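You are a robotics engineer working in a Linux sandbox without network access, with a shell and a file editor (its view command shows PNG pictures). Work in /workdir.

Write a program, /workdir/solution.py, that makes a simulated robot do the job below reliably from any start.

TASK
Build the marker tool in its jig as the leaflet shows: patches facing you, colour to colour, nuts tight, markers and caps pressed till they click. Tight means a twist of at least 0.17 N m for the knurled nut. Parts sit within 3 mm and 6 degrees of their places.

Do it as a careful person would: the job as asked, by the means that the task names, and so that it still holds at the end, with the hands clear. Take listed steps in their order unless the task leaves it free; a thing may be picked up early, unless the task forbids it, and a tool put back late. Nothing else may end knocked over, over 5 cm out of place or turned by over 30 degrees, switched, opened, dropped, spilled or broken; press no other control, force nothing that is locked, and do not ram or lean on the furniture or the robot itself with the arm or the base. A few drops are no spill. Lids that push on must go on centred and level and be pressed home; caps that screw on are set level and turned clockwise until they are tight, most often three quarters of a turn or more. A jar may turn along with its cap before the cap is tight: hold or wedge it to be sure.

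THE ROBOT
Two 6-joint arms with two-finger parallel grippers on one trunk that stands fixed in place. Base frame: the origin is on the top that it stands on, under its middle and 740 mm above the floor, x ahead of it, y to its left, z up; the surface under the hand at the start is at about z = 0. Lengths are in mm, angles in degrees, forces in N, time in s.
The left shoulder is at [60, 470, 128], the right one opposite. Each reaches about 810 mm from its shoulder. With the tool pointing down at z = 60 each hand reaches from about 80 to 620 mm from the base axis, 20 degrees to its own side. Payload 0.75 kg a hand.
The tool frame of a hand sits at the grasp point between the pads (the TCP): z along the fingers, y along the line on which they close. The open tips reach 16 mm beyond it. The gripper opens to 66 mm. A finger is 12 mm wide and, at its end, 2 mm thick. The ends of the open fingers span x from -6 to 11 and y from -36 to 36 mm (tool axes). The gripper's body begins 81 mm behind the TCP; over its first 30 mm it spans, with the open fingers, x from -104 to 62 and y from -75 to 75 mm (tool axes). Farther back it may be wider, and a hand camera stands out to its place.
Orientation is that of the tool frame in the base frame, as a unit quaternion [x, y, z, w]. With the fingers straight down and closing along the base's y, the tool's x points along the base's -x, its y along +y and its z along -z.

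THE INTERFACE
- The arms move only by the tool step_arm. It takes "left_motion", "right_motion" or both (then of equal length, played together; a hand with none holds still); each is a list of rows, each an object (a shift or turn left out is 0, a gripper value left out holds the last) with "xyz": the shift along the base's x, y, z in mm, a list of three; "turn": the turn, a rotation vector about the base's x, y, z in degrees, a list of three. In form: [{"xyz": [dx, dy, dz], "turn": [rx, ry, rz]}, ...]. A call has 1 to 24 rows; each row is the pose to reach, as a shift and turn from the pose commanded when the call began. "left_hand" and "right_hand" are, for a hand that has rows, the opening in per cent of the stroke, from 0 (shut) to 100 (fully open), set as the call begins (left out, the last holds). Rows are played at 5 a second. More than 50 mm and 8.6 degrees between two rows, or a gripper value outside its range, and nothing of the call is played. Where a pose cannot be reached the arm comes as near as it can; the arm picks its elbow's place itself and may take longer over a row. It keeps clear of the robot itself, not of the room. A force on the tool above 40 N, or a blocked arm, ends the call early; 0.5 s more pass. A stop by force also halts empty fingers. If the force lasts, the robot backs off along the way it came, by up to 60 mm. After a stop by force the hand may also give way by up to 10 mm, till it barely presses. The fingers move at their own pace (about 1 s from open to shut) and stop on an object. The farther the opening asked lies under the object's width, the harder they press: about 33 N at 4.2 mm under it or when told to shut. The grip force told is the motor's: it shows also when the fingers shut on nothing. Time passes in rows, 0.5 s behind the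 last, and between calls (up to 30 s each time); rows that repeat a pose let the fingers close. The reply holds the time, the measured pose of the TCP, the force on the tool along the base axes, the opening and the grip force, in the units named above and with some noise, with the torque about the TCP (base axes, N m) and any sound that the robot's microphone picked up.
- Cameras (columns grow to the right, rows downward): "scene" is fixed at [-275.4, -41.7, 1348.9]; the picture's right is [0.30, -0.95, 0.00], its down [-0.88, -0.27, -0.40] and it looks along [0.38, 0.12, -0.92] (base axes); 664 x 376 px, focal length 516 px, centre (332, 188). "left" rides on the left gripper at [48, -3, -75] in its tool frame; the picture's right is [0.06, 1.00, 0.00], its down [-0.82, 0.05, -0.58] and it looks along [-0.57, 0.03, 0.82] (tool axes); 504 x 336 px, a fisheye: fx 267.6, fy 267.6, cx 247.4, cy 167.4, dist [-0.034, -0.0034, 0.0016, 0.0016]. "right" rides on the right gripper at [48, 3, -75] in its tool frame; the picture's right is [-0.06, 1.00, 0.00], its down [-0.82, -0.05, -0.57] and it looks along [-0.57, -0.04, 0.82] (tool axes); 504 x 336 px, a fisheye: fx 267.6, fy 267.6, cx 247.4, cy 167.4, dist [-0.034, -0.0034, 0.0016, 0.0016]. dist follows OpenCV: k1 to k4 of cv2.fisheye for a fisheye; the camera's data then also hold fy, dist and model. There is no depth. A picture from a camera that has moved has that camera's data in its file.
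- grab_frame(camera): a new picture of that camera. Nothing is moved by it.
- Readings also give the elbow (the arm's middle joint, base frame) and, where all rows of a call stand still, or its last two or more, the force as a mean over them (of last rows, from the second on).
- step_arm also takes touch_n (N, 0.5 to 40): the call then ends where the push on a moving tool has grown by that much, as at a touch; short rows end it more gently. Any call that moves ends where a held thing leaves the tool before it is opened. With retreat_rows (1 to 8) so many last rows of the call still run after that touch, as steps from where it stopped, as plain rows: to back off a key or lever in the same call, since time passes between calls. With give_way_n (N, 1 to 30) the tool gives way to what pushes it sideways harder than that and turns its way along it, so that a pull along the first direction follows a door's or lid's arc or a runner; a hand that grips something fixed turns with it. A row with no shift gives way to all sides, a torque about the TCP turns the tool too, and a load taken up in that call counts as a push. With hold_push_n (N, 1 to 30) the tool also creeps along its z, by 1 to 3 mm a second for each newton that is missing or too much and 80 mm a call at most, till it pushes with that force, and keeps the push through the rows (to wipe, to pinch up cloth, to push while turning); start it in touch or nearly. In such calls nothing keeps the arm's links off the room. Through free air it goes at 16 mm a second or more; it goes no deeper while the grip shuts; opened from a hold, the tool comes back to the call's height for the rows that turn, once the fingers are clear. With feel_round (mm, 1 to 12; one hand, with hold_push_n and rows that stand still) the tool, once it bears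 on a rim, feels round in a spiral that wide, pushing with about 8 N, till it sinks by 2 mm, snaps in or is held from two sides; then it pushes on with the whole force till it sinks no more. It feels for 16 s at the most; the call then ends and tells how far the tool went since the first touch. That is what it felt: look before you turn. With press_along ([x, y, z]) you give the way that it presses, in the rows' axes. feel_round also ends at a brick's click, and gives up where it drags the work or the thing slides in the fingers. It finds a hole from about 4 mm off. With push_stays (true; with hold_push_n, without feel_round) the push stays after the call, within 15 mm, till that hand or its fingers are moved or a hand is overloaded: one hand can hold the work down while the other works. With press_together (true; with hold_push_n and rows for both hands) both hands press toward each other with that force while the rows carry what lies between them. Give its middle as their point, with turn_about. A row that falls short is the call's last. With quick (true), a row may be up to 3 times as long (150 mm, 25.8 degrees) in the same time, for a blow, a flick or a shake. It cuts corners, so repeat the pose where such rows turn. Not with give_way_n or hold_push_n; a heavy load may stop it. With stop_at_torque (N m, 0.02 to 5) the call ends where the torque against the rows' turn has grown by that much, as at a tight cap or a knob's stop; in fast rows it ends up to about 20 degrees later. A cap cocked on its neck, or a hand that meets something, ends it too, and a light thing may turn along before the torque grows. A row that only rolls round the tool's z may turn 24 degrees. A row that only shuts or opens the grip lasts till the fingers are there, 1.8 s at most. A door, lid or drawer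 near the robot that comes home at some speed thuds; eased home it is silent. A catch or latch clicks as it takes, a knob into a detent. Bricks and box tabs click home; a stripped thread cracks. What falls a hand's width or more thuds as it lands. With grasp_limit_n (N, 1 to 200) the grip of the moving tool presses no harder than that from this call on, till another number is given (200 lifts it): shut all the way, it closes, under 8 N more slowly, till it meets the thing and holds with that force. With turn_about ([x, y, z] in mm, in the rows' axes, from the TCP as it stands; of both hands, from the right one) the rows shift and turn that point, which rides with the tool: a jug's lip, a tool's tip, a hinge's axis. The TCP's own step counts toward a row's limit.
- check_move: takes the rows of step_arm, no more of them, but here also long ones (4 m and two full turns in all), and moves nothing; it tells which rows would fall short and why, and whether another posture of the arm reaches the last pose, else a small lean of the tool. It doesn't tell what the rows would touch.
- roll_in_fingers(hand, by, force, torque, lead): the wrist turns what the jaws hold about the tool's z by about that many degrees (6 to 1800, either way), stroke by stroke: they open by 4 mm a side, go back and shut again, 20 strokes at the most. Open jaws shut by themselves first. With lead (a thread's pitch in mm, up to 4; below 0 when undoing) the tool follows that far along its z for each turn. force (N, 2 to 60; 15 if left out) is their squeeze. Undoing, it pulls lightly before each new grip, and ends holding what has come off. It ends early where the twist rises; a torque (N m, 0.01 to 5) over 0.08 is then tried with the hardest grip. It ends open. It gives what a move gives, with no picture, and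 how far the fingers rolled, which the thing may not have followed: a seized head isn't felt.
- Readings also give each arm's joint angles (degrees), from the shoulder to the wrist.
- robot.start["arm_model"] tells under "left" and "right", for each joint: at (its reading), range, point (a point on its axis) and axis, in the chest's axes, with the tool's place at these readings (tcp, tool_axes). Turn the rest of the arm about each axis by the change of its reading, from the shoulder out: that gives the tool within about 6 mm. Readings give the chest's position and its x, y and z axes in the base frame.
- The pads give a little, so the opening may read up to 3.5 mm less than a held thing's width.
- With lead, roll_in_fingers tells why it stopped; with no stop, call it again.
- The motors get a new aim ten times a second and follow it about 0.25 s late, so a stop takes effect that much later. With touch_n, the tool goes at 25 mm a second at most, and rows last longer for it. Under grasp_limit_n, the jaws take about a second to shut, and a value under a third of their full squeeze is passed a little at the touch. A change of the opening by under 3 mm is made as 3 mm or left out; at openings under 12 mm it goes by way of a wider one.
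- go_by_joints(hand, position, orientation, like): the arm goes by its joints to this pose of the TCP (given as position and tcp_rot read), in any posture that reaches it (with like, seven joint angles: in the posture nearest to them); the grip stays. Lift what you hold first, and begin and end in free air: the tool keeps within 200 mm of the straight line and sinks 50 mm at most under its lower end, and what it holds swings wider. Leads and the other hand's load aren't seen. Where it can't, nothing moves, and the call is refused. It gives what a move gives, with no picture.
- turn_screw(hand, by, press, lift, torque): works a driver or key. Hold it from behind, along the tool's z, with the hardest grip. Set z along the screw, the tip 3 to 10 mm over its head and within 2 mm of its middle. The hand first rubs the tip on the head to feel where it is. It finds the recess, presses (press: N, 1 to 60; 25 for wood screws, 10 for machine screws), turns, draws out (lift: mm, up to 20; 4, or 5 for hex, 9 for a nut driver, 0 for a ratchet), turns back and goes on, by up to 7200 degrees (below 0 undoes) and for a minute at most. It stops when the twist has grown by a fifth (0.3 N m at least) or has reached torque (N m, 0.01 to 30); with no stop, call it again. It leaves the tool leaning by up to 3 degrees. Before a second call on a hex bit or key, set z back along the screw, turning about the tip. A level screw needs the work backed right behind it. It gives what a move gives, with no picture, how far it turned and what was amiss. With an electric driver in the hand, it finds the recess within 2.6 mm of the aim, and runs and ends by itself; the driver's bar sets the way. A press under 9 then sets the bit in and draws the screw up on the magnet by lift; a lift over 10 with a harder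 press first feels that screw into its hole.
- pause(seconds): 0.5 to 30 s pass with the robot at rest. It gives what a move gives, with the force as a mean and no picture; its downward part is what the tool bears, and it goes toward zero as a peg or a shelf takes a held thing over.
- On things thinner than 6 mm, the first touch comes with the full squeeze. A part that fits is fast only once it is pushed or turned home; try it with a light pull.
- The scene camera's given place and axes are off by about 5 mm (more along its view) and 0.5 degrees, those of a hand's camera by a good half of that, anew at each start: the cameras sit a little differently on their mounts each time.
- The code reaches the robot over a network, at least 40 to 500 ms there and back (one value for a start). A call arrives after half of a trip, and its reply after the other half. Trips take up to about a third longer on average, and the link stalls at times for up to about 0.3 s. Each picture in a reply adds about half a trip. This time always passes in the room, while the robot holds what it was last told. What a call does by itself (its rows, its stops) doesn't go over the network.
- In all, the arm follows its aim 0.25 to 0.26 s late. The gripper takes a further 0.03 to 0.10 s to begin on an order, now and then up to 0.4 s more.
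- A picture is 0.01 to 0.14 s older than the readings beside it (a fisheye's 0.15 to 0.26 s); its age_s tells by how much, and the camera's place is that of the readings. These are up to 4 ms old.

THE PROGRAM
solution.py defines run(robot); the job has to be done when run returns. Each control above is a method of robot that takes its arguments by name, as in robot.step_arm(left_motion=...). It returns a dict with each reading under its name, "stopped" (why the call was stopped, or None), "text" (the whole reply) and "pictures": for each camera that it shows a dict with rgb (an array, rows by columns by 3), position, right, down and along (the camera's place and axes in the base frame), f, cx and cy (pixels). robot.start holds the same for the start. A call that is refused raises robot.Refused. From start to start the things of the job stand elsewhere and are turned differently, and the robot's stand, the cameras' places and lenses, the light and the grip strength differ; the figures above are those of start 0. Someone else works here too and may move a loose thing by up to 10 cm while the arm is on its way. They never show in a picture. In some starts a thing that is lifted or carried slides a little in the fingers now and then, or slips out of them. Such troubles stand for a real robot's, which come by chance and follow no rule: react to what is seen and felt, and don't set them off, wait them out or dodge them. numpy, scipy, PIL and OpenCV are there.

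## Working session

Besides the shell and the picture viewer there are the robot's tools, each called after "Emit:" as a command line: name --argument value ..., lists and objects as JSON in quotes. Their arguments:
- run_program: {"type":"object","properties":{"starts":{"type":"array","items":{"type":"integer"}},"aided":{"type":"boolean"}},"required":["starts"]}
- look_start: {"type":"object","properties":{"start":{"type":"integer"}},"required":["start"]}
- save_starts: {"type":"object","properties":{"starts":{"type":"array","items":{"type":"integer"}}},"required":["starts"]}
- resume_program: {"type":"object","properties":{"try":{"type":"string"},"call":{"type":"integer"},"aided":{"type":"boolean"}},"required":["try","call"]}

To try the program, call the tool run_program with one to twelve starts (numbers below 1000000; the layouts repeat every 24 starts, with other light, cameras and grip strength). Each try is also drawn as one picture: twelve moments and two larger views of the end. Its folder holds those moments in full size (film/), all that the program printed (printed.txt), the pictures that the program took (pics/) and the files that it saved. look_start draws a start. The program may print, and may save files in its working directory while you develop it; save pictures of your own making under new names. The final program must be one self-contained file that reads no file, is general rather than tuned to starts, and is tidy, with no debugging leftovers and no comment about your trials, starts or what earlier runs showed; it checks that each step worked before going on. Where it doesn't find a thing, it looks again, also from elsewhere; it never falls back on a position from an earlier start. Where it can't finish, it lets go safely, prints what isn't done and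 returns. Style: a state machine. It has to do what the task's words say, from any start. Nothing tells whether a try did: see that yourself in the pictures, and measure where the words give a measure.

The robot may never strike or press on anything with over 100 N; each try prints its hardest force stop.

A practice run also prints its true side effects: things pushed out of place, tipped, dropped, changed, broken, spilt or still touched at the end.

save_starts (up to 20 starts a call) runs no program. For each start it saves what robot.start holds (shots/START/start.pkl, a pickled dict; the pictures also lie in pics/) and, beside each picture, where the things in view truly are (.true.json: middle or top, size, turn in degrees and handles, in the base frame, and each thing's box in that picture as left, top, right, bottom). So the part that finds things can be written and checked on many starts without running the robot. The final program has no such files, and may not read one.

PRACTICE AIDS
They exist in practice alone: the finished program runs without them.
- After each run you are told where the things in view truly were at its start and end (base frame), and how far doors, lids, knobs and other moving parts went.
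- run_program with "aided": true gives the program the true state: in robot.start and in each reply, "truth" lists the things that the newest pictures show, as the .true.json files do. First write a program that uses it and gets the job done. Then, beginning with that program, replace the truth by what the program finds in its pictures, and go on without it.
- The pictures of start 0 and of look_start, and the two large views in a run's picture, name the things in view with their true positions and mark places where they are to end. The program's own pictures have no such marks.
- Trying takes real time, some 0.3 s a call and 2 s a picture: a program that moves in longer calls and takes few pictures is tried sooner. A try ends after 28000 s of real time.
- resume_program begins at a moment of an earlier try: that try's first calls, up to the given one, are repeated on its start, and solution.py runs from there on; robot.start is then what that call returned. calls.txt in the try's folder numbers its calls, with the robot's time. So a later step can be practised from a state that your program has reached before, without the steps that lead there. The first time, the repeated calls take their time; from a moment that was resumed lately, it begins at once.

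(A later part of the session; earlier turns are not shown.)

```bash
cd /workdir; cat src/h_find.py
```

```text
# ------------------------------------------------------------ finding things

BENCH = (0.0, 620.0, -290.0, 660.0)


class Chart:
    """A grid over a part of the bench, onto which the views are laid at a chosen height."""

    def __init__(self, views, bounds=BENCH, step=2.0):
        self.views, self.step = views, step
        self.xy = np.stack(np.meshgrid(np.arange(*bounds[:2], step), np.arange(*bounds[2:], step), indexing="ij"), -1)
        self.fields = {}

    def points(self, z):
        return np.dstack([self.xy, z + np.zeros(self.xy.shape[:2])])

    def laid(self, z, others=()):
        """For each view, its pixel under each cell, and how much it counts there."""
        points = self.points(z)
        for view in self.views:
            weight = np.clip((560 - np.linalg.norm(points - view.eye, axis=-1)) / 260, 0, 1)
            uv = np.zeros(self.xy.shape, np.float32)
            uv[weight > 0], seen = in_sight(view, points[weight > 0], others)
            weight[weight > 0] *= seen
            yield view, uv, weight.astype(np.float32)

    def edges(self, z):
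        """The edges at a height, as vectors of twice their direction."""
        if z not in self.fields:
            total, count = 0.0, 0.7
            for view, uv, weight in self.laid(z):
                image = np.log(cv2.GaussianBlur(sample(view.rgb, uv).astype(np.float32), (0, 0), 0.7) + 12)
                gx, gy = (cv2.Sobel(image, -1, *order) / 8 for order in ((0, 1), (1, 0)))
                field = np.dstack([(gx * gx - gy * gy).sum(2), 2 * (gx * gy).sum(2)])
                weight = cv2.erode(weight, np.ones((5, 5)))
                total += field * (weight / (np.hypot(field[..., 0], field[..., 1]) + 0.004))[..., None]
                count += weight
            self.fields[z] = cv2.GaussianBlur(total / count[..., None], (0, 0), 0.8)
        return self.fields[z]

    def peaks(self, score, count, apart):
        """The cells of the best scores that lie some way apart."""
        score, found = score.copy(), []
        for _ in range(count):
            cell = np.unravel_index(score.argmax(), score.shape)
            found.append(cell)
            score[np.linalg.norm(self.xy - self.xy[cell], axis=-1) < apart] = -np.inf
        return found

    def likely_poses(self, shape, base, levels, yaws, count=3):
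        """Upright poses at which a shape's level edges best match those of the chart."""
        half, scores = int(shape.radius / self.step + norm(shape.middle[:2]) / self.step) + 2, []
        for yaw in yaws:
            score = 0.0
            for level in levels:
                edges = shape.edges[(np.abs(shape.edges[:, 2] - level) < 0.1) & (np.abs(shape.edges[:, 5]) < 0.1)]
                at = np.rint(edges[:, :3] @ about(2, yaw).T / self.step).astype(int) + half
                twice = 2 * (np.arctan2(edges[:, 4], edges[:, 3]) + math.radians(yaw + 90))
                for k, part in enumerate((np.cos(twice), np.sin(twice))):
                    kernel = np.zeros((2 * half + 1,) * 2, np.float32)
                    np.add.at(kernel, (at[:, 0], at[:, 1]), part)
                    score += cv2.filter2D(self.edges(base + level)[..., k], -1, kernel, borderType=cv2.BORDER_CONSTANT)
            scores.append(score)
        best = np.argmax(scores, axis=0)
        return [flat_pose(*self.xy[c], base, yaws[best[c]]) for c in self.peaks(np.max(scores, axis=0), count, 25)]


def nearest_views(views, point, count=7, others=()):
    """The closest views that have a point in sight."""
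    around = point + np.array([(0, 0, 0), (25, 0, 0), (-25, 0, 0), (0, 25, 0), (0, -25, 0)])
    seeing = [v for v in views if norm(v.eye - point) < 520 and in_sight(v, around, others)[1].sum() > 1]
    return sorted(seeing, key=lambda v: norm(v.eye - point))[:count]


LEVELS = {"jig": (10, 84.5), "marker rack": (8.5, 40.5), "plate rack": (8,), "housing": (80,), "plate": (10,)}


def find_big(kind, chart, others, bases=(0.0,), yaws=range(0, 360, 4)):
    """The best pose of an upright thing with straight edges, and the share of its edges found."""
    shape, fits = SHAPES[kind], []
    for base in bases:
        for T in chart.likely_poses(shape, base, LEVELS[kind], yaws):
            views = nearest_views(chart.views, place(T, shape.middle))
            for turned in (T, T @ flat_pose(0, 0, 0, 180)) if kind in ("housing", "plate rack") else (T,):
                turned = shifted(turned, place(T, shape.middle) - place(turned, shape.middle))
                fits.append(fit_edges(shape, turned, views, (4, 4, 4, 1, 1, 3), others))
    return max(fits, key=lambda fit: fit[1])


# Colours are log(R / G), log(B / G), counted from a neutral grey.
HUES = {"orange": (0.64, -0.77), "purple": (0.44, 0.9), "teal": (-1.0, 0.05)}
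MAT_COLOUR = np.array([-0.18, 0.15])


def chroma(view):
    if "chroma" not in view.cache:
        light = np.log(cv2.GaussianBlur(view.rgb.astype(np.float32), (0, 0), 0.8) + 3)
        view.cache["chroma"] = light[..., ::2] - light[..., 1:2]
    return view.cache["chroma"] - view.arm.cast


def balance_colours(arm, views):
    """Takes a camera's colour cast from the mat, which fills most of the bench."""
    points, arm.cast = Chart([], (80, 460, -200, 560), 12).points(0).reshape(-1, 3), np.zeros(2, np.float32)
    seen = [sample(chroma(v), uv[ok]) for v in views if v.arm is arm for uv, ok in [in_sight(v, points)]]
    arm.cast = (np.median(np.vstack(seen), axis=0) - MAT_COLOUR).astype(np.float32)


def evidence(view, colour):
    """From 0 to 1, how much each pixel looks like a colour or, with none, like a spring's thin wire."""
    if ("evidence", colour) not in view.cache:
        if colour:
            a, b = HUES[colour]
            along, off = chroma(view) @ np.float32((a, b)), np.abs(chroma(view) @ np.float32((-b, a)))
            value = (along - 1.1 * np.maximum(off - 0.08, 0) - 0.22) / 0.2
        else:
            smooth = cv2.GaussianBlur(view.rgb, (0, 0), 0.8).astype(np.float32)
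            plain = cv2.GaussianBlur(cv2.medianBlur(view.rgb, 9), (0, 0), 0.8).astype(np.float32)
            fine = cv2.GaussianBlur(np.linalg.norm(smooth - plain, axis=2), (0, 0), 0.8)
            value = np.maximum(fine / np.median(fine[open_mask(view) > 0]) - 1.3, 0) / 4
            value = cv2.morphologyEx(value, cv2.MORPH_CLOSE, cv2.getStructuringElement(cv2.MORPH_ELLIPSE, (5, 5)))
        view.cache["evidence", colour] = np.clip(value, 0, 1 if colour else 9).astype(np.float32)
    return view.cache["evidence", colour]


def own_evidence(view, thing, colour):
    """A mask of the pixels where a known thing itself shows a colour or fine lines."""
    mask = np.zeros(view.rgb.shape[:2], np.uint8)
    if thing.kind == "housing" or thing.kind in ROUND and colour in (None, thing.colour):
        points = patch(BORES[COLOURS.index(colour)])[:, :3] if colour and thing.kind == "housing" else thing.shape.rims
        hull = cv2.convexHull(view.project(place(thing.T, points)).astype(np.int32))
        cv2.polylines(cv2.fillConvexPoly(mask, hull, 1), [hull], True, 1, 5)
    elif colour is None:
        for u, v in edge_samples(view, thing.shape, thing.T, spacing=2)[1]:
            cv2.circle(mask, (round(u), round(v)), 3, 1, -1)
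    return mask > 0


def unexplained(view, colour, others):
    """The pixels where the known things give no evidence of their own."""
    mask = open_mask(view) > 0
    for thing in others:
        if thing.kind in SHAPES and angle_between(thing.middle - view.eye, view.T[:3, 2]) < 85:
            key = "own", thing.kind, thing.T.tobytes(), colour
            if key not in view.cache:
                view.cache[key] = np.nonzero(own_evidence(view, thing, colour))
            mask[view.cache[key]] = False
    return mask.astype(np.float32)


BORE_RINGS = np.array([ring(z, 8)[::3, :3] for z in (0, 30)])


class Blob:
    """The evidence for a small part round one place, against which its outline is tried."""

    def __init__(self, views, colour, others, point, size):
        self.layers = []
        for view in views:
            far = norm(point - view.eye)
            grid = np.stack(np.meshgrid(np.arange(0, 504, 4), np.arange(0, 336, 4)), -1) + 1.5
            off = np.linalg.norm(grid - view.project(point), axis=-1)
            near = off < 1.3 * size * view.f / far + 6
            seen = near.astype(np.float32)
            seen[near] = in_sight(view, view.eye + view.rays(grid[near]) * (far - 16), others)[1]
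            seen = (cv2.resize(seen, view.rgb.shape[1::-1]) > 0.7) * unexplained(view, colour, others)
            value = evidence(view, colour)
            if colour is None:
                core = cv2.resize((off < 11 * view.f / far).astype(np.float32), view.rgb.shape[1::-1]) * seen > 0.5
                value = np.minimum(value / max(np.percentile(value[core], 40), 0.5), 1) if core.any() else value
            both = np.dstack([((2.6 if colour else 2) * value - 1) * seen, seen]) * (far / view.f) ** 2
            self.layers.append((view, np.cumsum(both, axis=1, dtype=np.float32)))

    def score(self, shape, T):
        hollow = self.measure(place(T, BORE_RINGS), True) if shape.clear else (0, 0)
        return self.measure(place(T, shape.rims))[0] - hollow[0]

    def measure(self, points, through=False):
        """The evidence inside the points' outline (or through two rings), less that against, and the area seen."""
        total = np.zeros(2)
        for view, sums in self.layers:
            uv = view.project(points).astype(np.float32)
            if through:
                area, uv = cv2.intersectConvexConvex(*map(cv2.convexHull, uv))
                if area < 4:
                    continue
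            hull = cv2.convexHull(uv)[:, 0]
            hull = np.vstack([hull, hull[:1]])
            run = np.r_[0, np.cumsum(np.hypot(*np.diff(hull, axis=0).T))]
            at = np.linspace(0, run[-1], 161)
            u, v = np.interp(at, run, hull[:, 0]), np.interp(at, run, hull[:, 1])
            total += (v[2::2] - v[:-2:2]) @ sample(sums, np.c_[np.clip(u[1::2] - 0.5, 0, 503), v[1::2]])
        return total

    def climb(self, shape, T, moves, scales=(3, 1.5, 0.7)):
        """Moves a pose by the given twists while its score grows."""
        best = self.score(shape, T)
        for scale in scales:
            for _ in range(5):
                before = best
                for move in np.vstack([moves, -moves]):
                    new = twisted(T, scale * move, place(T, shape.middle))
                    score = self.score(shape, new)
                    if score > best:
                        T, best = new, score
                if best == before:
                    break
        return T, best

    def contrast(self, shape, T):
        """How much more evidence there is inside the outline than round it, from 0 to about 1."""
        points = place(T, shape.rims)
        middle = place(T, shape.middle)
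        inner, outer = self.measure(points), self.measure(points + 9 * unit(points - middle))
        around = (outer[0] - inner[0] - 50) / (outer[1] - inner[1] + 100)
        if shape.clear:
            inner -= self.measure(place(T, BORE_RINGS), True)
        return (min(inner[0] / (inner[1] + 100), 1) - around) / 2


def support(things, xy):
    """The height of what a small part would rest on."""
    points = np.concatenate([xy, np.full(np.shape(xy)[:-1] + (1,), 4.0)], -1)
    height = np.zeros(points.shape[:-1])
    for thing in things:
        if thing.kind in ("jig", "marker rack", "plate rack"):
            height = np.where(thing.distance(points) < 1, thing.shape.boxes[0, 2, 1], height)
    return height


def is_lying(T):
    return abs(T[2, 2]) < 0.7


def lying_pose(shape, point, yaw):
    """A round part lying on a point with its z axis along a heading."""
    R = np.c_[-EZ, heading(yaw + 90), heading(yaw)]
    return pose(point + EZ * shape.rounds[:, 4].max() - R @ shape.middle, R)


SLIDES, SPIN = np.eye(6)[:2], np.eye(6)[5:] * 3


def refit(thing, views, others, slack=3.0):
    """A resting part's pose as the views show it, and how sure it is that it is there (above 0.4: it is)."""
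    shape, lying = thing.shape, is_lying(thing.T)
    if thing.kind == "spring":
        blob = Blob(views, None, others, thing.middle, 45)
        T, _ = blob.climb(shape, thing.T, np.vstack([SLIDES, SPIN]) if lying else SLIDES, (2, 1, 0.4))
        return T, blob.contrast(shape, T)
    tilt, rise = 0.5 if thing.kind in ROUND and not lying else 4.0, 0.25 if thing.kind == "nut" else 0.7
    T, share = fit_edges(shape, thing.T, views, (slack, slack, rise, tilt, tilt, slack), others, (6, 4, 3, 2, 1.5, 1, 1))
    if thing.kind == "nut":
        return T, min(share * 1.3, nut_likeness(T, views, others))
    return T, min(share * 1.3, 1.5 * colour_shown(thing, T, views, others) if thing.colour else 1)


def seated_pose(thing, views, others):
    """The pose of a part that is in its place or stands proud of it, and the share of its edges found."""
    spread = (0.5, 0.5, 3, 0.4, 0.4, 0.4) if thing.kind in ROUND else (2, 2, 3, 2, 2, 2)
    fits = [fit_edges(thing.shape, shifted(thing.T, up * EZ), views, spread, others, (6, 4, 3, 2, 1.5, 1, 1))
            for up in (0, 5, 10, 16)]
    return max(fits, key=lambda fit: fit[1] + 0.05 * (fit is fits[0]))


def glints_in(mouth, view):
    """Whether a spring's wire shows in the mouth of a bore."""
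    uv, seen = in_sight(view, place(mouth, np.vstack([ring(0, r)[:, :3] for r in np.linspace(1, 8, 6)])))
    return seen.mean() > 0.6 and np.percentile(sample(evidence(view, None), uv[seen]), 95) > 1.2


def best_reading(views, kinds, colour, others, point):
    """The part, standing or lying, that best explains the views round a point, and how sure that is."""
    blob, tried = Blob(views, colour, others, point + 12 * EZ, 70), []
    for kind in kinds:
        shape = SHAPES[kind]
        lying = [lying_pose(shape, point, yaw) for yaw in range(0, 180 if len(shape.rounds) == 1 else 360, 15)]
        for T, moves in ((pose(point), SLIDES), (max(lying, key=lambda T: blob.score(shape, T)), [*SLIDES, *SPIN])):
            T, score = blob.climb(shape, T, np.array(moves), (4, 2, 1))
            tried.append([Thing(kind, shape, T, colour), blob.contrast(shape, T), score])
    most = max(score for _, _, score in tried)
    for reading in tried:
        if colour and reading[1] > 0.4 and reading[2] > 0.6 * most:
            reading[0].T, reading[1] = refit(reading[0], views, others)
        elif colour:
            reading[1] = 0.0
    return max(tried, key=lambda reading: max(reading[1], 0) * reading[2])[:2]


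def find_blobs(chart, kinds, colour, others, count):
    """Things of some kinds where a colour, or wire, stands out; each with its contrast, the best first."""
    floor = support(others, chart.xy)
    total, weights = 0.0, 0.0
    for view, uv, weight in chart.laid(floor + 10, others):
        weight = weight * sample(unexplained(view, colour, others), uv, cv2.INTER_NEAREST)
        spread = lambda image: cv2.GaussianBlur(image, (0, 0), (3 if colour else 5) / chart.step)
        total = total + spread(sample(np.minimum(evidence(view, colour), 1), uv) * weight)
        weights = weights + spread(weight)
    score = total / (weights + 0.5) * (np.min([t.distance(chart.points(floor + 10)) for t in others], axis=0) > 4)
    found = []
    for cell in chart.peaks(score, count, 20):
        point = np.r_[chart.xy[cell], floor[cell]]
        if score[cell] > 0.2 and all(thing.distance(point + 10 * EZ) > 6 for thing, _ in found):
            thing, contrast = best_reading(nearest_views(chart.views, point + 10 * EZ, 6, others), kinds, colour, others, point)
            if all(norm(thing.middle - other.middle) > 14 for other, _ in found):
                found.append((thing, contrast))
    return sorted(found, key=lambda reading: -reading[1])


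def nut_likeness(T, views, others):
    """Near 1 where the views show a grey disc with a dark hole in it."""
    disc, values = place(T, ring(16, 7.5)[::4, :3]), []
    for view in views:
        uv, seen = in_sight(view, np.vstack([place(T, (0, 0, 16)), disc]), others)
        if seen.all():
            light, tint = sample(view.rgb, uv).mean(1), np.median(sample(chroma(view), uv[1:]), axis=0)
            values.append(min(3 * (1 - light[0] / np.percentile(light[1:], 20)), 1) * (norm(tint) < 0.15))
    return sum(values) / (len(values) + 0.3)


def find_nuts(chart, others):
    """Nuts standing on the bench or on a base, each with how likely it is, the best first."""
    shape, found = SHAPES["nut"], []
    for base in (0.0, 10.0):
        for T in chart.likely_poses(shape, base, (16,), (0,), 12):
            if abs(support(others, T[:2, 3]) - base) < 3 and min(t.distance(place(T, (0, 0, 12))) for t in others) > 4:
                views = nearest_views(chart.views, T[:3, 3], 6, others)
                T, share = fit_edges(shape, T, views, (3, 3, 1.5, 0.1, 0.1, 0.1), others, (3, 2, 1.5, 1))
                found.append((Thing("nut", shape, T), nut_likeness(T, views, others) * min(share / 0.4, 1)))
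    return sorted(found, key=lambda reading: -reading[1])


def patches_match(T, views, others):
    """How well the housing's patches show where they would be at the pose T."""
    points, total = place(T, [(x, -17.5, 64) for x in BORES]), 0.0
    for view in views:
        uv, seen = in_sight(view, points, [*others, Thing("housing", SHAPES["housing"], T)], -0.3)
        total += seen @ [2 * sample(evidence(view, colour), at[None])[0] - 1 for colour, at in zip(COLOURS, uv)]
    return total


def find_leaflet(bench, points, views, others):
    """The leaflet leans back behind the jig; its print gives most of the scene's points."""
    points = place(inverse(bench), points)
    x, y, z = points[(points[:, 0] > 200) & (points[:, 2] > 5) & (np.abs(points[:, 1]) < 240)].T
    A, usual = np.c_[np.ones(len(x)), y, z], np.array([248, 0, 0.58])
    plane, firm = usual, np.diag([0.01, 400, 25])
    for scale in (20, 10, 5, 3, 2, 2):
        weighted = A.T / (1 + ((x - A @ plane) / scale) ** 2) ** 2
        plane = np.linalg.solve(weighted @ A + firm, weighted @ x + firm @ usual)
    R = about(2, -math.degrees(math.atan(plane[1]))) @ about(1, math.degrees(math.atan(plane[2])))
    sheet, T = Shape([(0, 1, -210, 210, 0, 297)]), bench @ pose((plane[0], 0, 0), R)
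    views = sorted(views, key=lambda view: -len(edge_samples(view, sheet, T)[0]))[:6]
    T, _ = max((fit_edges(sheet, T @ pose((0, side, 0)), views, (1, 8, 4, 0.3, 0.3, 0.3), others, (5, 3, 1.5), T[:3, :3])
                for side in range(-40, 41, 10)), key=lambda fit: fit[1])
    return Thing("leaflet", Shape([(0, 160, -216, 216, 0, 305), (-12, 0, -216, 216, -14, 8)]), T)


def open_end_lead(thing, views, others):
    """Above 0 where the hole of a cap or plunger shows, dark in a lighter rim, at the end at which its pose has it."""
    lead = 0.0
    for view in views:
        T, _ = refit(thing, [view], others)
        eye = place(inverse(T), view.eye)
        on_top = eye[2] > thing.shape.middle[2]
        end = on_top * thing.shape.rounds[:, 3].max() * EZ
        facing, up = unit(eye - end)[2] * (1 if on_top else -1), unit(eye * (1, 1, 0))
        face = place(T, end + np.arange(-1, 1.1)[:, None, None] * up + np.arange(-7, 7.1, 0.2)[:, None] * np.cross(EZ, up))
        uv, seen = in_sight(view, face.reshape(-1, 3), others)
        if facing > 0.2 and seen.all():
            light = np.log(sample(cv2.GaussianBlur(view.rgb, (0, 0), 0.6), uv).max(1) + 3.0).reshape(face.shape[:2])
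            rim = np.maximum(light[:, :13], light[:, -13:]).min()
            hollow = min(rim - np.percentile(light[:, 15:-15], 15) - 0.36, 0.5)
            lead += facing * (hollow if on_top != (thing.kind == "cap") else -hollow)
    return lead


def end_for_end(thing):
    return thing.T @ twisted(pose(), np.r_[0, 0, 0, 180, 0, 0], thing.shape.middle)


def colour_shown(thing, T, views, others):
    """The share of a round part's coloured body that shows its colour, were it at the pose T."""
    z0, z1 = thing.shape.rounds[0, 2:4]
    points, total, count = place(T, np.linspace(z0 + 4, z1 - 4, 12)[:, None] * EZ), 0.0, 0.2
    for view in nearest_views(views, points[-1], 6, others):
        uv, seen = in_sight(view, points, others, 3.0)
        sideways = 1 - (unit(view.eye - points[-1]) @ T[:3, 2]) ** 2
        total += sideways * sample(evidence(view, thing.colour), uv[seen]).sum()
        count += sideways * seen.sum()
    return total / count
```

```bash
cd /workdir; cat src/k_cell.py src/l_hands.py
```

```text
# ------------------------------------------------------------------ the cell

PARK = {"left": (300, 470, 260), "right": (300, -470, 260)}
# Place of the tool, heading of the camera, lean and its heading.
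SURVEY = {
    "left": [((190, 270, 200), -15, -20, -5), ((180, 140, 210), 0, -25, -20), ((190, 260, 210), 25, 20, -155),
             ((350, 110, 180), 70, 25, -110), ((420, 470, 210), 155, -25, 170), ((340, 420, 210), 25, -25, 30),
             ((260, 440, 220), 15, -20, 0), ((410, 460, 190), 25, 30, -145), ((220, 430, 180), -45, 0, 0),
             ((170, 80, 210), 125, 30, -35), ((390, 280, 210), 165, 20, -20), ((410, 490, 250), -170, 30, 20)],
    "right": [((390, -110, 230), -65, 20, 100), ((390, -40, 200), -35, 25, 130), ((160, 30, 200), 5, 20, 160),
              ((170, -110, 220), 95, -20, 90), ((310, -100, 190), 95, -20, 85), ((320, -180, 190), 100, 5, -55),
              ((350, -170, 200), 160, 20, -35), ((410, -100, 230), -180, 30, -25)],
}


class Cell:
    """The two arms in their room, and what they have found there."""

    def __init__(self, robot):
        self.robot, self.room = robot, Room()
        self.left, self.right = self.arms = [Arm(self, side) for side in ("left", "right")]
        self.views, self.combings, self.clicks = [], 0, 0
        self.jig = None

    def call(self, name, **arguments):
        reply = getattr(self.robot, name)(**arguments)
        if reply.get("heard"): print("  HEARD", reply["heard"])  # DEV
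        self.clicks += any(word in str(reply.get("heard")) for word in ("snap", "click"))
        if "left_position" in reply:
            for arm in self.arms:
                arm.take(reply)
                if arm.load is not None:
                    arm.load.T = arm.T @ arm.hold
        return reply

    def picture(self, arm):
        return View(arm, self.call("grab_frame", camera=arm.side)["pictures"][arm.side])

    def travel(self, arm, q, rest=2, width=None):
        """Goes to joint readings through free air, after the other arm has made room."""
        for other in self.arms:
            if other is not arm and q is not None:
                self.park(other)
        self.go(arm, q, rest, width)

    def park(self, arm):
        if norm(arm.T[:3, 3] - PARK[arm.side]) > 40:
            self.go(arm, reachable(arm, pose(PARK[arm.side], tool_turn(0))), 0)

    def go(self, arm, q, rest, width=None):
        way = None if q is None else self.room.way(arm, q, max(arm.width, width or 0))
        if way is None:
            raise Trouble(f"the {arm.side} arm has no free way")
        arm.follow(way, rest=rest, width=width)

    def look_from(self, arm, q):
        self.travel(arm, q, width=66 if arm.load is None else None)
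        return self.picture(arm)

    def arm_for(self, point):
        return self.left if point[1] > -30 else self.right

    def look_at(self, point, looks, far=150.0, skip=(), slant=5):
        """Views of a point along about the given headings."""
        arm, views = self.arm_for(point), []
        for look in looks:
            q = viewpoint(self.room, arm, point, look, far, skip, slant)
            if q is not None and self.room.way(arm, q, 66, False) is not None:
                views.append(self.look_from(arm, q))
        return views

    def look_over(self):
        """Views of the whole bench, with both hands."""
        views = []
        for arm in self.arms:
            for point, *turns in SURVEY[arm.side]:
                for lift in (0, 50):
                    q = reachable(arm, pose(point + lift * EZ, tool_turn(*turns)))
                    if q is not None and self.room.clearance(arm, q, 66) > 5 and self.room.way(arm, q, 66, False) is not None:
                        views.append(self.look_from(arm, q))
                        break
        return views

    def comb(self):
        """Closer views of the whole bench, from other sides each time."""
        self.combings += 1
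        views = []
        for row, y in enumerate(range(540, -240, -130)):
            for column, x in enumerate((150, 310, 470)[::1 - 2 * (row % 2)]):
                point = np.array([x, y, 0.0])
                swing = wrap(100 * (row + column) + 70 * self.combings, 240)
                views += self.look_at(point, [azimuth(point - self.arm_for(point).shoulder) + swing], 240, self.room.things)
        return views

    def add(self, kind, T, colour=None, shape=None):
        self.room.things.append(Thing(kind, shape or SHAPES[kind], T, colour))
        return self.room.things[-1]

    def survey(self):
        """Looks over the bench with both hands, calibrates the arms and finds the large things."""
        room = self.room
        unknown = [self.add("bench", pose(), shape=Shape([(30, 600, -700, 600, 0, 135)])),
                   self.add("leaflet", pose((455, 200, 0), about(1, 30)), shape=Shape([(0, 10, -260, 260, 0, 330)]))]
        try:
            self.views = self.look_over()
        finally:
            room.things = [t for t in room.things if t not in unknown]
        points = calibrate(self.arms, self.views)
        for arm in self.arms:
            balance_colours(arm, self.views)
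        jig, share = find_big("jig", Chart(self.views, (80, 420, 0, 400)), [], yaws=range(78, 103, 3))
        if share < 0.4:
            raise Trouble("the jig was not found")
        for arm in self.arms:
            arm.fix[14] -= jig[2, 3]
        for view in self.views:
            view.set_pose(shifted(view.T, -jig[2, 3] * EZ))
        self.jig = self.add("jig", flat_pose(*jig[:2, 3], 0, yaw_of(jig) - 180))
        bench = self.jig.T @ flat_pose(0, 0, 0, 90)
        room.wall = place(bench, (0, 436, 0))[1]
        self.add("other kit", bench, shape=Shape([(-60, 215, -900, -405, 0, 100), (250, 420, -900, -535, 0, 260)]))
        room.things.append(find_leaflet(bench, points - jig[2, 3] * EZ, self.views, room.standing()))
        chart = Chart(self.views, step=2.5)
        for kind, yaws in (("marker rack", range(-150, -30, 4)), ("plate rack", range(-150, -30, 4))):
            T, share = find_big(kind, chart, room.standing(), yaws=yaws)
            if share > 0.35:
                self.add(kind, T)

    @property
    def holes(self):
        return [t.T @ pose((x, 0, 8.5)) for t in self.room.things if t.kind == "marker rack" for x in (-52, 0, 52)]

    def fill_rack(self, markers):
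        """Takes markers that did not show to stand in the rack's other holes, till a closer look tells."""
        free = [T for T in self.holes if all(m.T is None or norm(m.T - T) > 5 for m in markers)]
        for marker, T in zip([m for m in markers if m.T is None], free):
            marker.T = T

    def detect(self, lost, views, bounds=BENCH, blanks=()):
        """Looks for lost parts in the views, the plainest kinds first. Blanks are places known to be empty."""
        room, fine, coarse = self.room, Chart(views, bounds, 2.0), Chart(views, bounds, 3.0)
        of = lambda *kinds: [part for part in lost if part.kind in kinds and part.T is None]
        for part in lost:
            part.T = None
        for part in of("housing"):
            T, share = find_big("housing", fine, room.standing(), yaws=range(0, 180, 4))
            if share > 0.4:
                others = room.standing()
                part.T = max((T, T @ flat_pose(0, 0, 0, 180)), key=lambda T: patches_match(T, views, others))
        for part in of("plate"):
            T, share = find_big("plate", fine, room.standing(), (16.0, 0.0), range(0, 180, 4))
            part.T = T if share > 0.4 else None
        for part in of("marker"):
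            shown = [colour_shown(part, T, views, room.standing()) for T in self.holes]
            part.T = self.holes[np.argmax(shown)] if max(shown, default=0) > 0.3 else None
        if of("nut"):
            for part, (found, likeness) in zip(of("nut"), find_nuts(fine, room.standing())):
                part.T = found.T if likeness > 0.5 else None
        for colour in COLOURS + (None,):
            wanted = [part for part in of("plunger", "cap", "marker", "spring") if part.colour == colour]
            kinds = sorted({part.kind for part in wanted})
            readings = find_blobs(coarse, kinds, colour, room.standing(), 5 if colour else 10) if wanted else []
            for found, contrast in readings:
                part = next((part for part in wanted if part.kind == found.kind and part.T is None), None)
                if part is not None and contrast > 0.4 and all(norm(found.middle - p) > 15 for p in blanks):
                    part.T = found.T


# ------------------------------------------------------------------ handling

STROKE = 160.0
TIGHT = 0.28  # N m as read, of which the wrist's own friction takes up to 0.08


class Lost(Trouble):
    """A part is not where it was thought to be."""


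class Hand:
    """One arm taking one part and bringing it somewhere, by a plan."""

    def __init__(self, cell, part, plan):
        self.cell, self.room, self.part, self.plan, self.arm = cell, cell.room, part, plan, plan.arm
        self.goal, self.taken = plan.target, None

    @property
    def holding(self):
        return self.arm.opening == 0 and -5 < self.arm.width - self.plan.grasp.width < 2.5

    @property
    def part_pose(self):
        return self.arm.T @ self.arm.hold

    @property
    def height(self):
        return self.part_pose[2, 3] - self.goal[2, 3]

    def tool_at(self, above):
        """The tool's pose with the part at a height above its goal."""
        return shifted(self.goal, above * EZ) @ inverse(self.arm.hold)

    def pick(self):
        arm, part, plan = self.arm, self.part, self.plan
        spin = inverse(part.T) @ plan.source
        tool = lambda: part.T @ spin @ inverse(plan.grasp.hold)
        self.cell.travel(arm, reachable(arm, backed(tool(), HOVER)), width=plan.opening)
        views = []
        for distance in (20, 0):
            views.append(self.cell.picture(arm))
            T, sure = refit(part, views, self.room.standing(part))
            print("  pick", part, twist_between(part.T, T), round(sure, 2))  # DEV
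            if sure < 0.4:
                raise Lost(f"the {part} is not where it was")
            part.T = T
            if part.kind == "cap" and open_end_lead(part, views, self.room.standing(part)) < -0.1:
                part.T = end_for_end(part)
                raise Trouble(f"the {part} lies the other way round")
            arm.move(backed(tool(), distance), 14, rest=2)
        arm.settle(tool(), side=0.9, height=0.9, tries=4)
        arm.grip(0, 5, grasp_limit_n=200)
        hold = inverse(arm.T) @ part.T @ spin
        print("  grip", arm.width, twist_between(plan.grasp.hold, hold))  # DEV
        if not self.holding:
            raise Lost(f"the {part} is not between the fingers")
        self.taken = shifted(hold, -place(hold, self.plan.grasp.point)[1] * EY)
        arm.load, arm.hold = part, self.taken

    def lift(self):
        self.arm.move(shifted(self.arm.T, GRIPS[self.part.kind][3] * EZ), 12, rest=2)
        self.look()

    def resume(self):
        """Takes a part that was gripped in its place as fitted, however it is turned about its axis."""
        R = self.part_pose[:3, :3]
        self.goal = pose(self.goal[:3, 3], turn_onto(R[:, 2], self.goal[:3, 2]) @ R)

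    def look(self):
        """Takes a picture, and from it how the part sits in the fingers."""
        arm, part = self.arm, self.part
        view = self.cell.picture(arm)
        if not self.holding:
            raise Lost(f"the {part} has left the fingers")
        if not part.shape.clear:
            fit = lambda slid, spread, reaches: fit_edges(part.shape, shifted(view.tool @ self.taken, -slid * EZ), [view], spread,
                                                          (), reaches, view.tool[:3, :3], self.plan.grasp.point)
            fits = [fit(0, (0.4, 0.4, 0.5, 1, 0.6, 1), (4, 3, 2, 1.5, 1, 1))]
            fits += [fit(slid, (1.5, 0.4, 1.5, 1, 4, 1), (8, 5, 3, 2, 1.5, 1, 1)) for slid in (0, 4, 9)]
            T, share = max(fits, key=lambda fit: fit[1] + 0.08 * (fit is fits[0]))
            print("  hold", twist_between(self.taken, inverse(view.tool) @ T), np.round([f[1] for f in fits], 2), arm.width)  # DEV
            if share > 0.25:
                arm.hold = inverse(view.tool) @ T
        return view

    def carry(self, rise):
        self.cell.travel(self.arm, reachable(self.arm, self.tool_at(rise)))

    def align(self, entry, anchor, tip=(0, 0, 0)):
        """Brings the part to just above where it enters, measuring it against the anchor on the way."""
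        arm, planned = self.arm, self.plan.target
        for above, side in ((entry + 11, 2.0), (entry + 4, 0.7)):
            arm.move(self.tool_at(above), 14, rest=2)
            arm.settle(self.tool_at(above), place(arm.hold, tip), side, 2.0, 3)
            view = self.look()
            T, share = fit_edges(anchor.shape, anchor.T, [view], (0.7, 0.7, 0.5, 0.1, 0.1, 0.2), self.room.standing(anchor))
            if share > 0.3:
                self.goal = shifted(planned, place(T @ inverse(anchor.T), planned[:3, 3]) - planned[:3, 3])
            print("  anchor", twist_between(planned, self.goal), round(share, 2))  # DEV
        ok = arm.settle(self.tool_at(entry + 3), place(arm.hold, tip), 0.4, 1.5)
        print("  aligned", ok, place(self.part_pose, tip) - place(self.goal, tip), turn_of(self.part_pose[:3, :3] @ self.goal[:3, :3].T))  # DEV

    def sink(self, above, speed=4.0):
        """Lowers the part toward a height above its goal. Returns the height that it gets to."""
        reply = self.arm.move(self.tool_at(above), speed, free=False)
        print("  sink", above, twist_between(self.goal, self.part_pose), self.arm.force, reply["stopped"])  # DEV
        if not self.holding:
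            raise Lost(f"the {self.part} has left the fingers")
        return self.height

    def feel(self, force, wide):
        """Presses the part down, feeling round for the way in."""
        reply = self.arm.play([self.arm.aim_q] * 2, hold_push_n=force, feel_round=wide, press_along=[0, 0, -1])
        print("  feel", twist_between(self.goal, self.part_pose), (reply["stopped"] or "")[:150])  # DEV
        return self.height

    def insert(self, entry, end):
        """Takes the part from just above its entry down to a height above its goal."""
        if self.sink(entry - 7, 3) > entry - 5 or self.arm.force[2] > 9:
            if self.feel(5, 3) > entry - 7 and self.feel(5, 5) > entry - 7:
                raise Trouble(f"the {self.part} does not go in")
        if self.height > end + 1.5:
            self.sink(end)

    def press(self):
        """Presses the part straight down, harder and harder, till it clicks. Returns whether it did."""
        arm, before = self.arm, self.cell.clicks
        self.sink(-1, 3)
        touch = arm.aim_q
        for force in (10, 16, 22, 27, 32):
            if self.cell.clicks > before or arm.force[2] > 32:
                break
            aims = arm.subdivide([touch + arm.bend(-force * EZ, self.part_pose[:3, 3])], 3)
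            stopped = arm.play(aims + aims[-1:] * 2)["stopped"]
            print("  press", force, twist_between(self.goal, self.part_pose), arm.force, stopped)  # DEV
            if stopped:
                raise Trouble(f"pressing the {self.part} was stopped: {stopped}")
        arm.play(arm.subdivide([touch], 6))
        return self.cell.clicks > before

    def roll(self, q6, step, **options):
        """Turns the last joint alone, by a step a row."""
        first = self.arm.aim_q
        angles = np.linspace(first[5], q6, math.ceil(abs(q6 - first[5]) / step) + 2)[1:]
        reply = self.arm.play([np.r_[first[:5], angle] for angle in (*angles, q6)], **options)
        if options: print("  roll", round(self.arm.q[5]), self.arm.force, self.arm.torque, (reply["stopped"] or "")[:70])  # DEV
        return reply

    def regrip(self, q6, force):
        """Lets go of a nut on its stud, looks where it is and takes it again with the wrist turned back."""
        arm, nut = self.arm, self.part
        arm.grip(34, 3)
        nut.T, share = fit_edges(nut.shape, nut.T, [self.cell.picture(arm)], (0.7, 0.7, 2, 1, 1, 1), reaches=(6, 4, 3, 2, 1.5, 1))
        print("  nut", twist_between(self.goal, nut.T), round(share, 2), arm.T[:3, 3] - nut.T[:3, 3])  # DEV
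        nut.T = shifted(self.goal, np.clip(nut.T[2, 3] - self.goal[2, 3], 0, 6) * EZ)
        self.roll(q6, 22)
        arm.settle(pose(nut.T[:3, 3] + self.plan.grasp.hold[2, 3] * EZ, arm.T[:3, :3]), side=1, height=1.2, tries=3)
        arm.grip(0, 3, grasp_limit_n=force)
        if not self.holding:
            raise Lost("the nut is not on its stud")

    def screw(self):
        """Spins a nut down its stud, stroke by stroke, and tightens it on its seat."""
        self.arm.load = None
        self.roll(-STROKE, 20, stop_at_torque=0.15)
        for _ in range(12):
            self.regrip(STROKE, 15)
            if self.roll(-STROKE, 20, stop_at_torque=0.15)["stopped"] and self.tighten():
                return
        raise Trouble("the nut does not get tight")

    def tighten(self):
        """Turns the nut slowly with a firm grip. Returns whether it bears the twist."""
        arm, firm = self.arm, 0
        self.regrip(60, 200)
        for _ in range(12):
            self.roll(arm.aim_q[5] - 3, 3)
            firm = firm + 1 if arm.torque[2] > TIGHT else 0
            print("  tighten", arm.torque[2])  # DEV
            if firm == 2:
                self.roll(arm.q[5], 3)
                return True
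        return False

    def set_down(self):
        self.carry(50)
        self.arm.move(self.tool_at(12), 14, rest=2)
        self.look()
        self.arm.settle(self.tool_at(5), side=2, height=1.5, tries=2)
        self.sink(-0.3, 3)
        self.release()

    def release(self):
        arm = self.arm
        arm.grip(None, 2)
        arm.load = None
        arm.grip(self.plan.release, 4, grasp_limit_n=200)
        arm.move(backed(arm.T, HOVER), 12, rest=2)

    def withdraw(self, rise):
        """Takes the hand out of a tight place, with the part if it still holds it. Returns whether it does."""
        arm = self.arm
        arm.grip(None, 2)
        if not self.holding:
            arm.load = None
        if arm.load is None and arm.opening == 0 and arm.width > 2:
            arm.grip(arm.width + 10, 4, grasp_limit_n=200)
        T = backed(arm.T, HOVER) if arm.load is None else shifted(arm.T, np.clip(rise - self.height, 0, 70) * EZ)
        if self.room.clearance(arm, arm.q, arm.width) < 15 and arm.line(T) is not None:
            arm.move(T, 10, rest=2)
        return arm.load is not None
```

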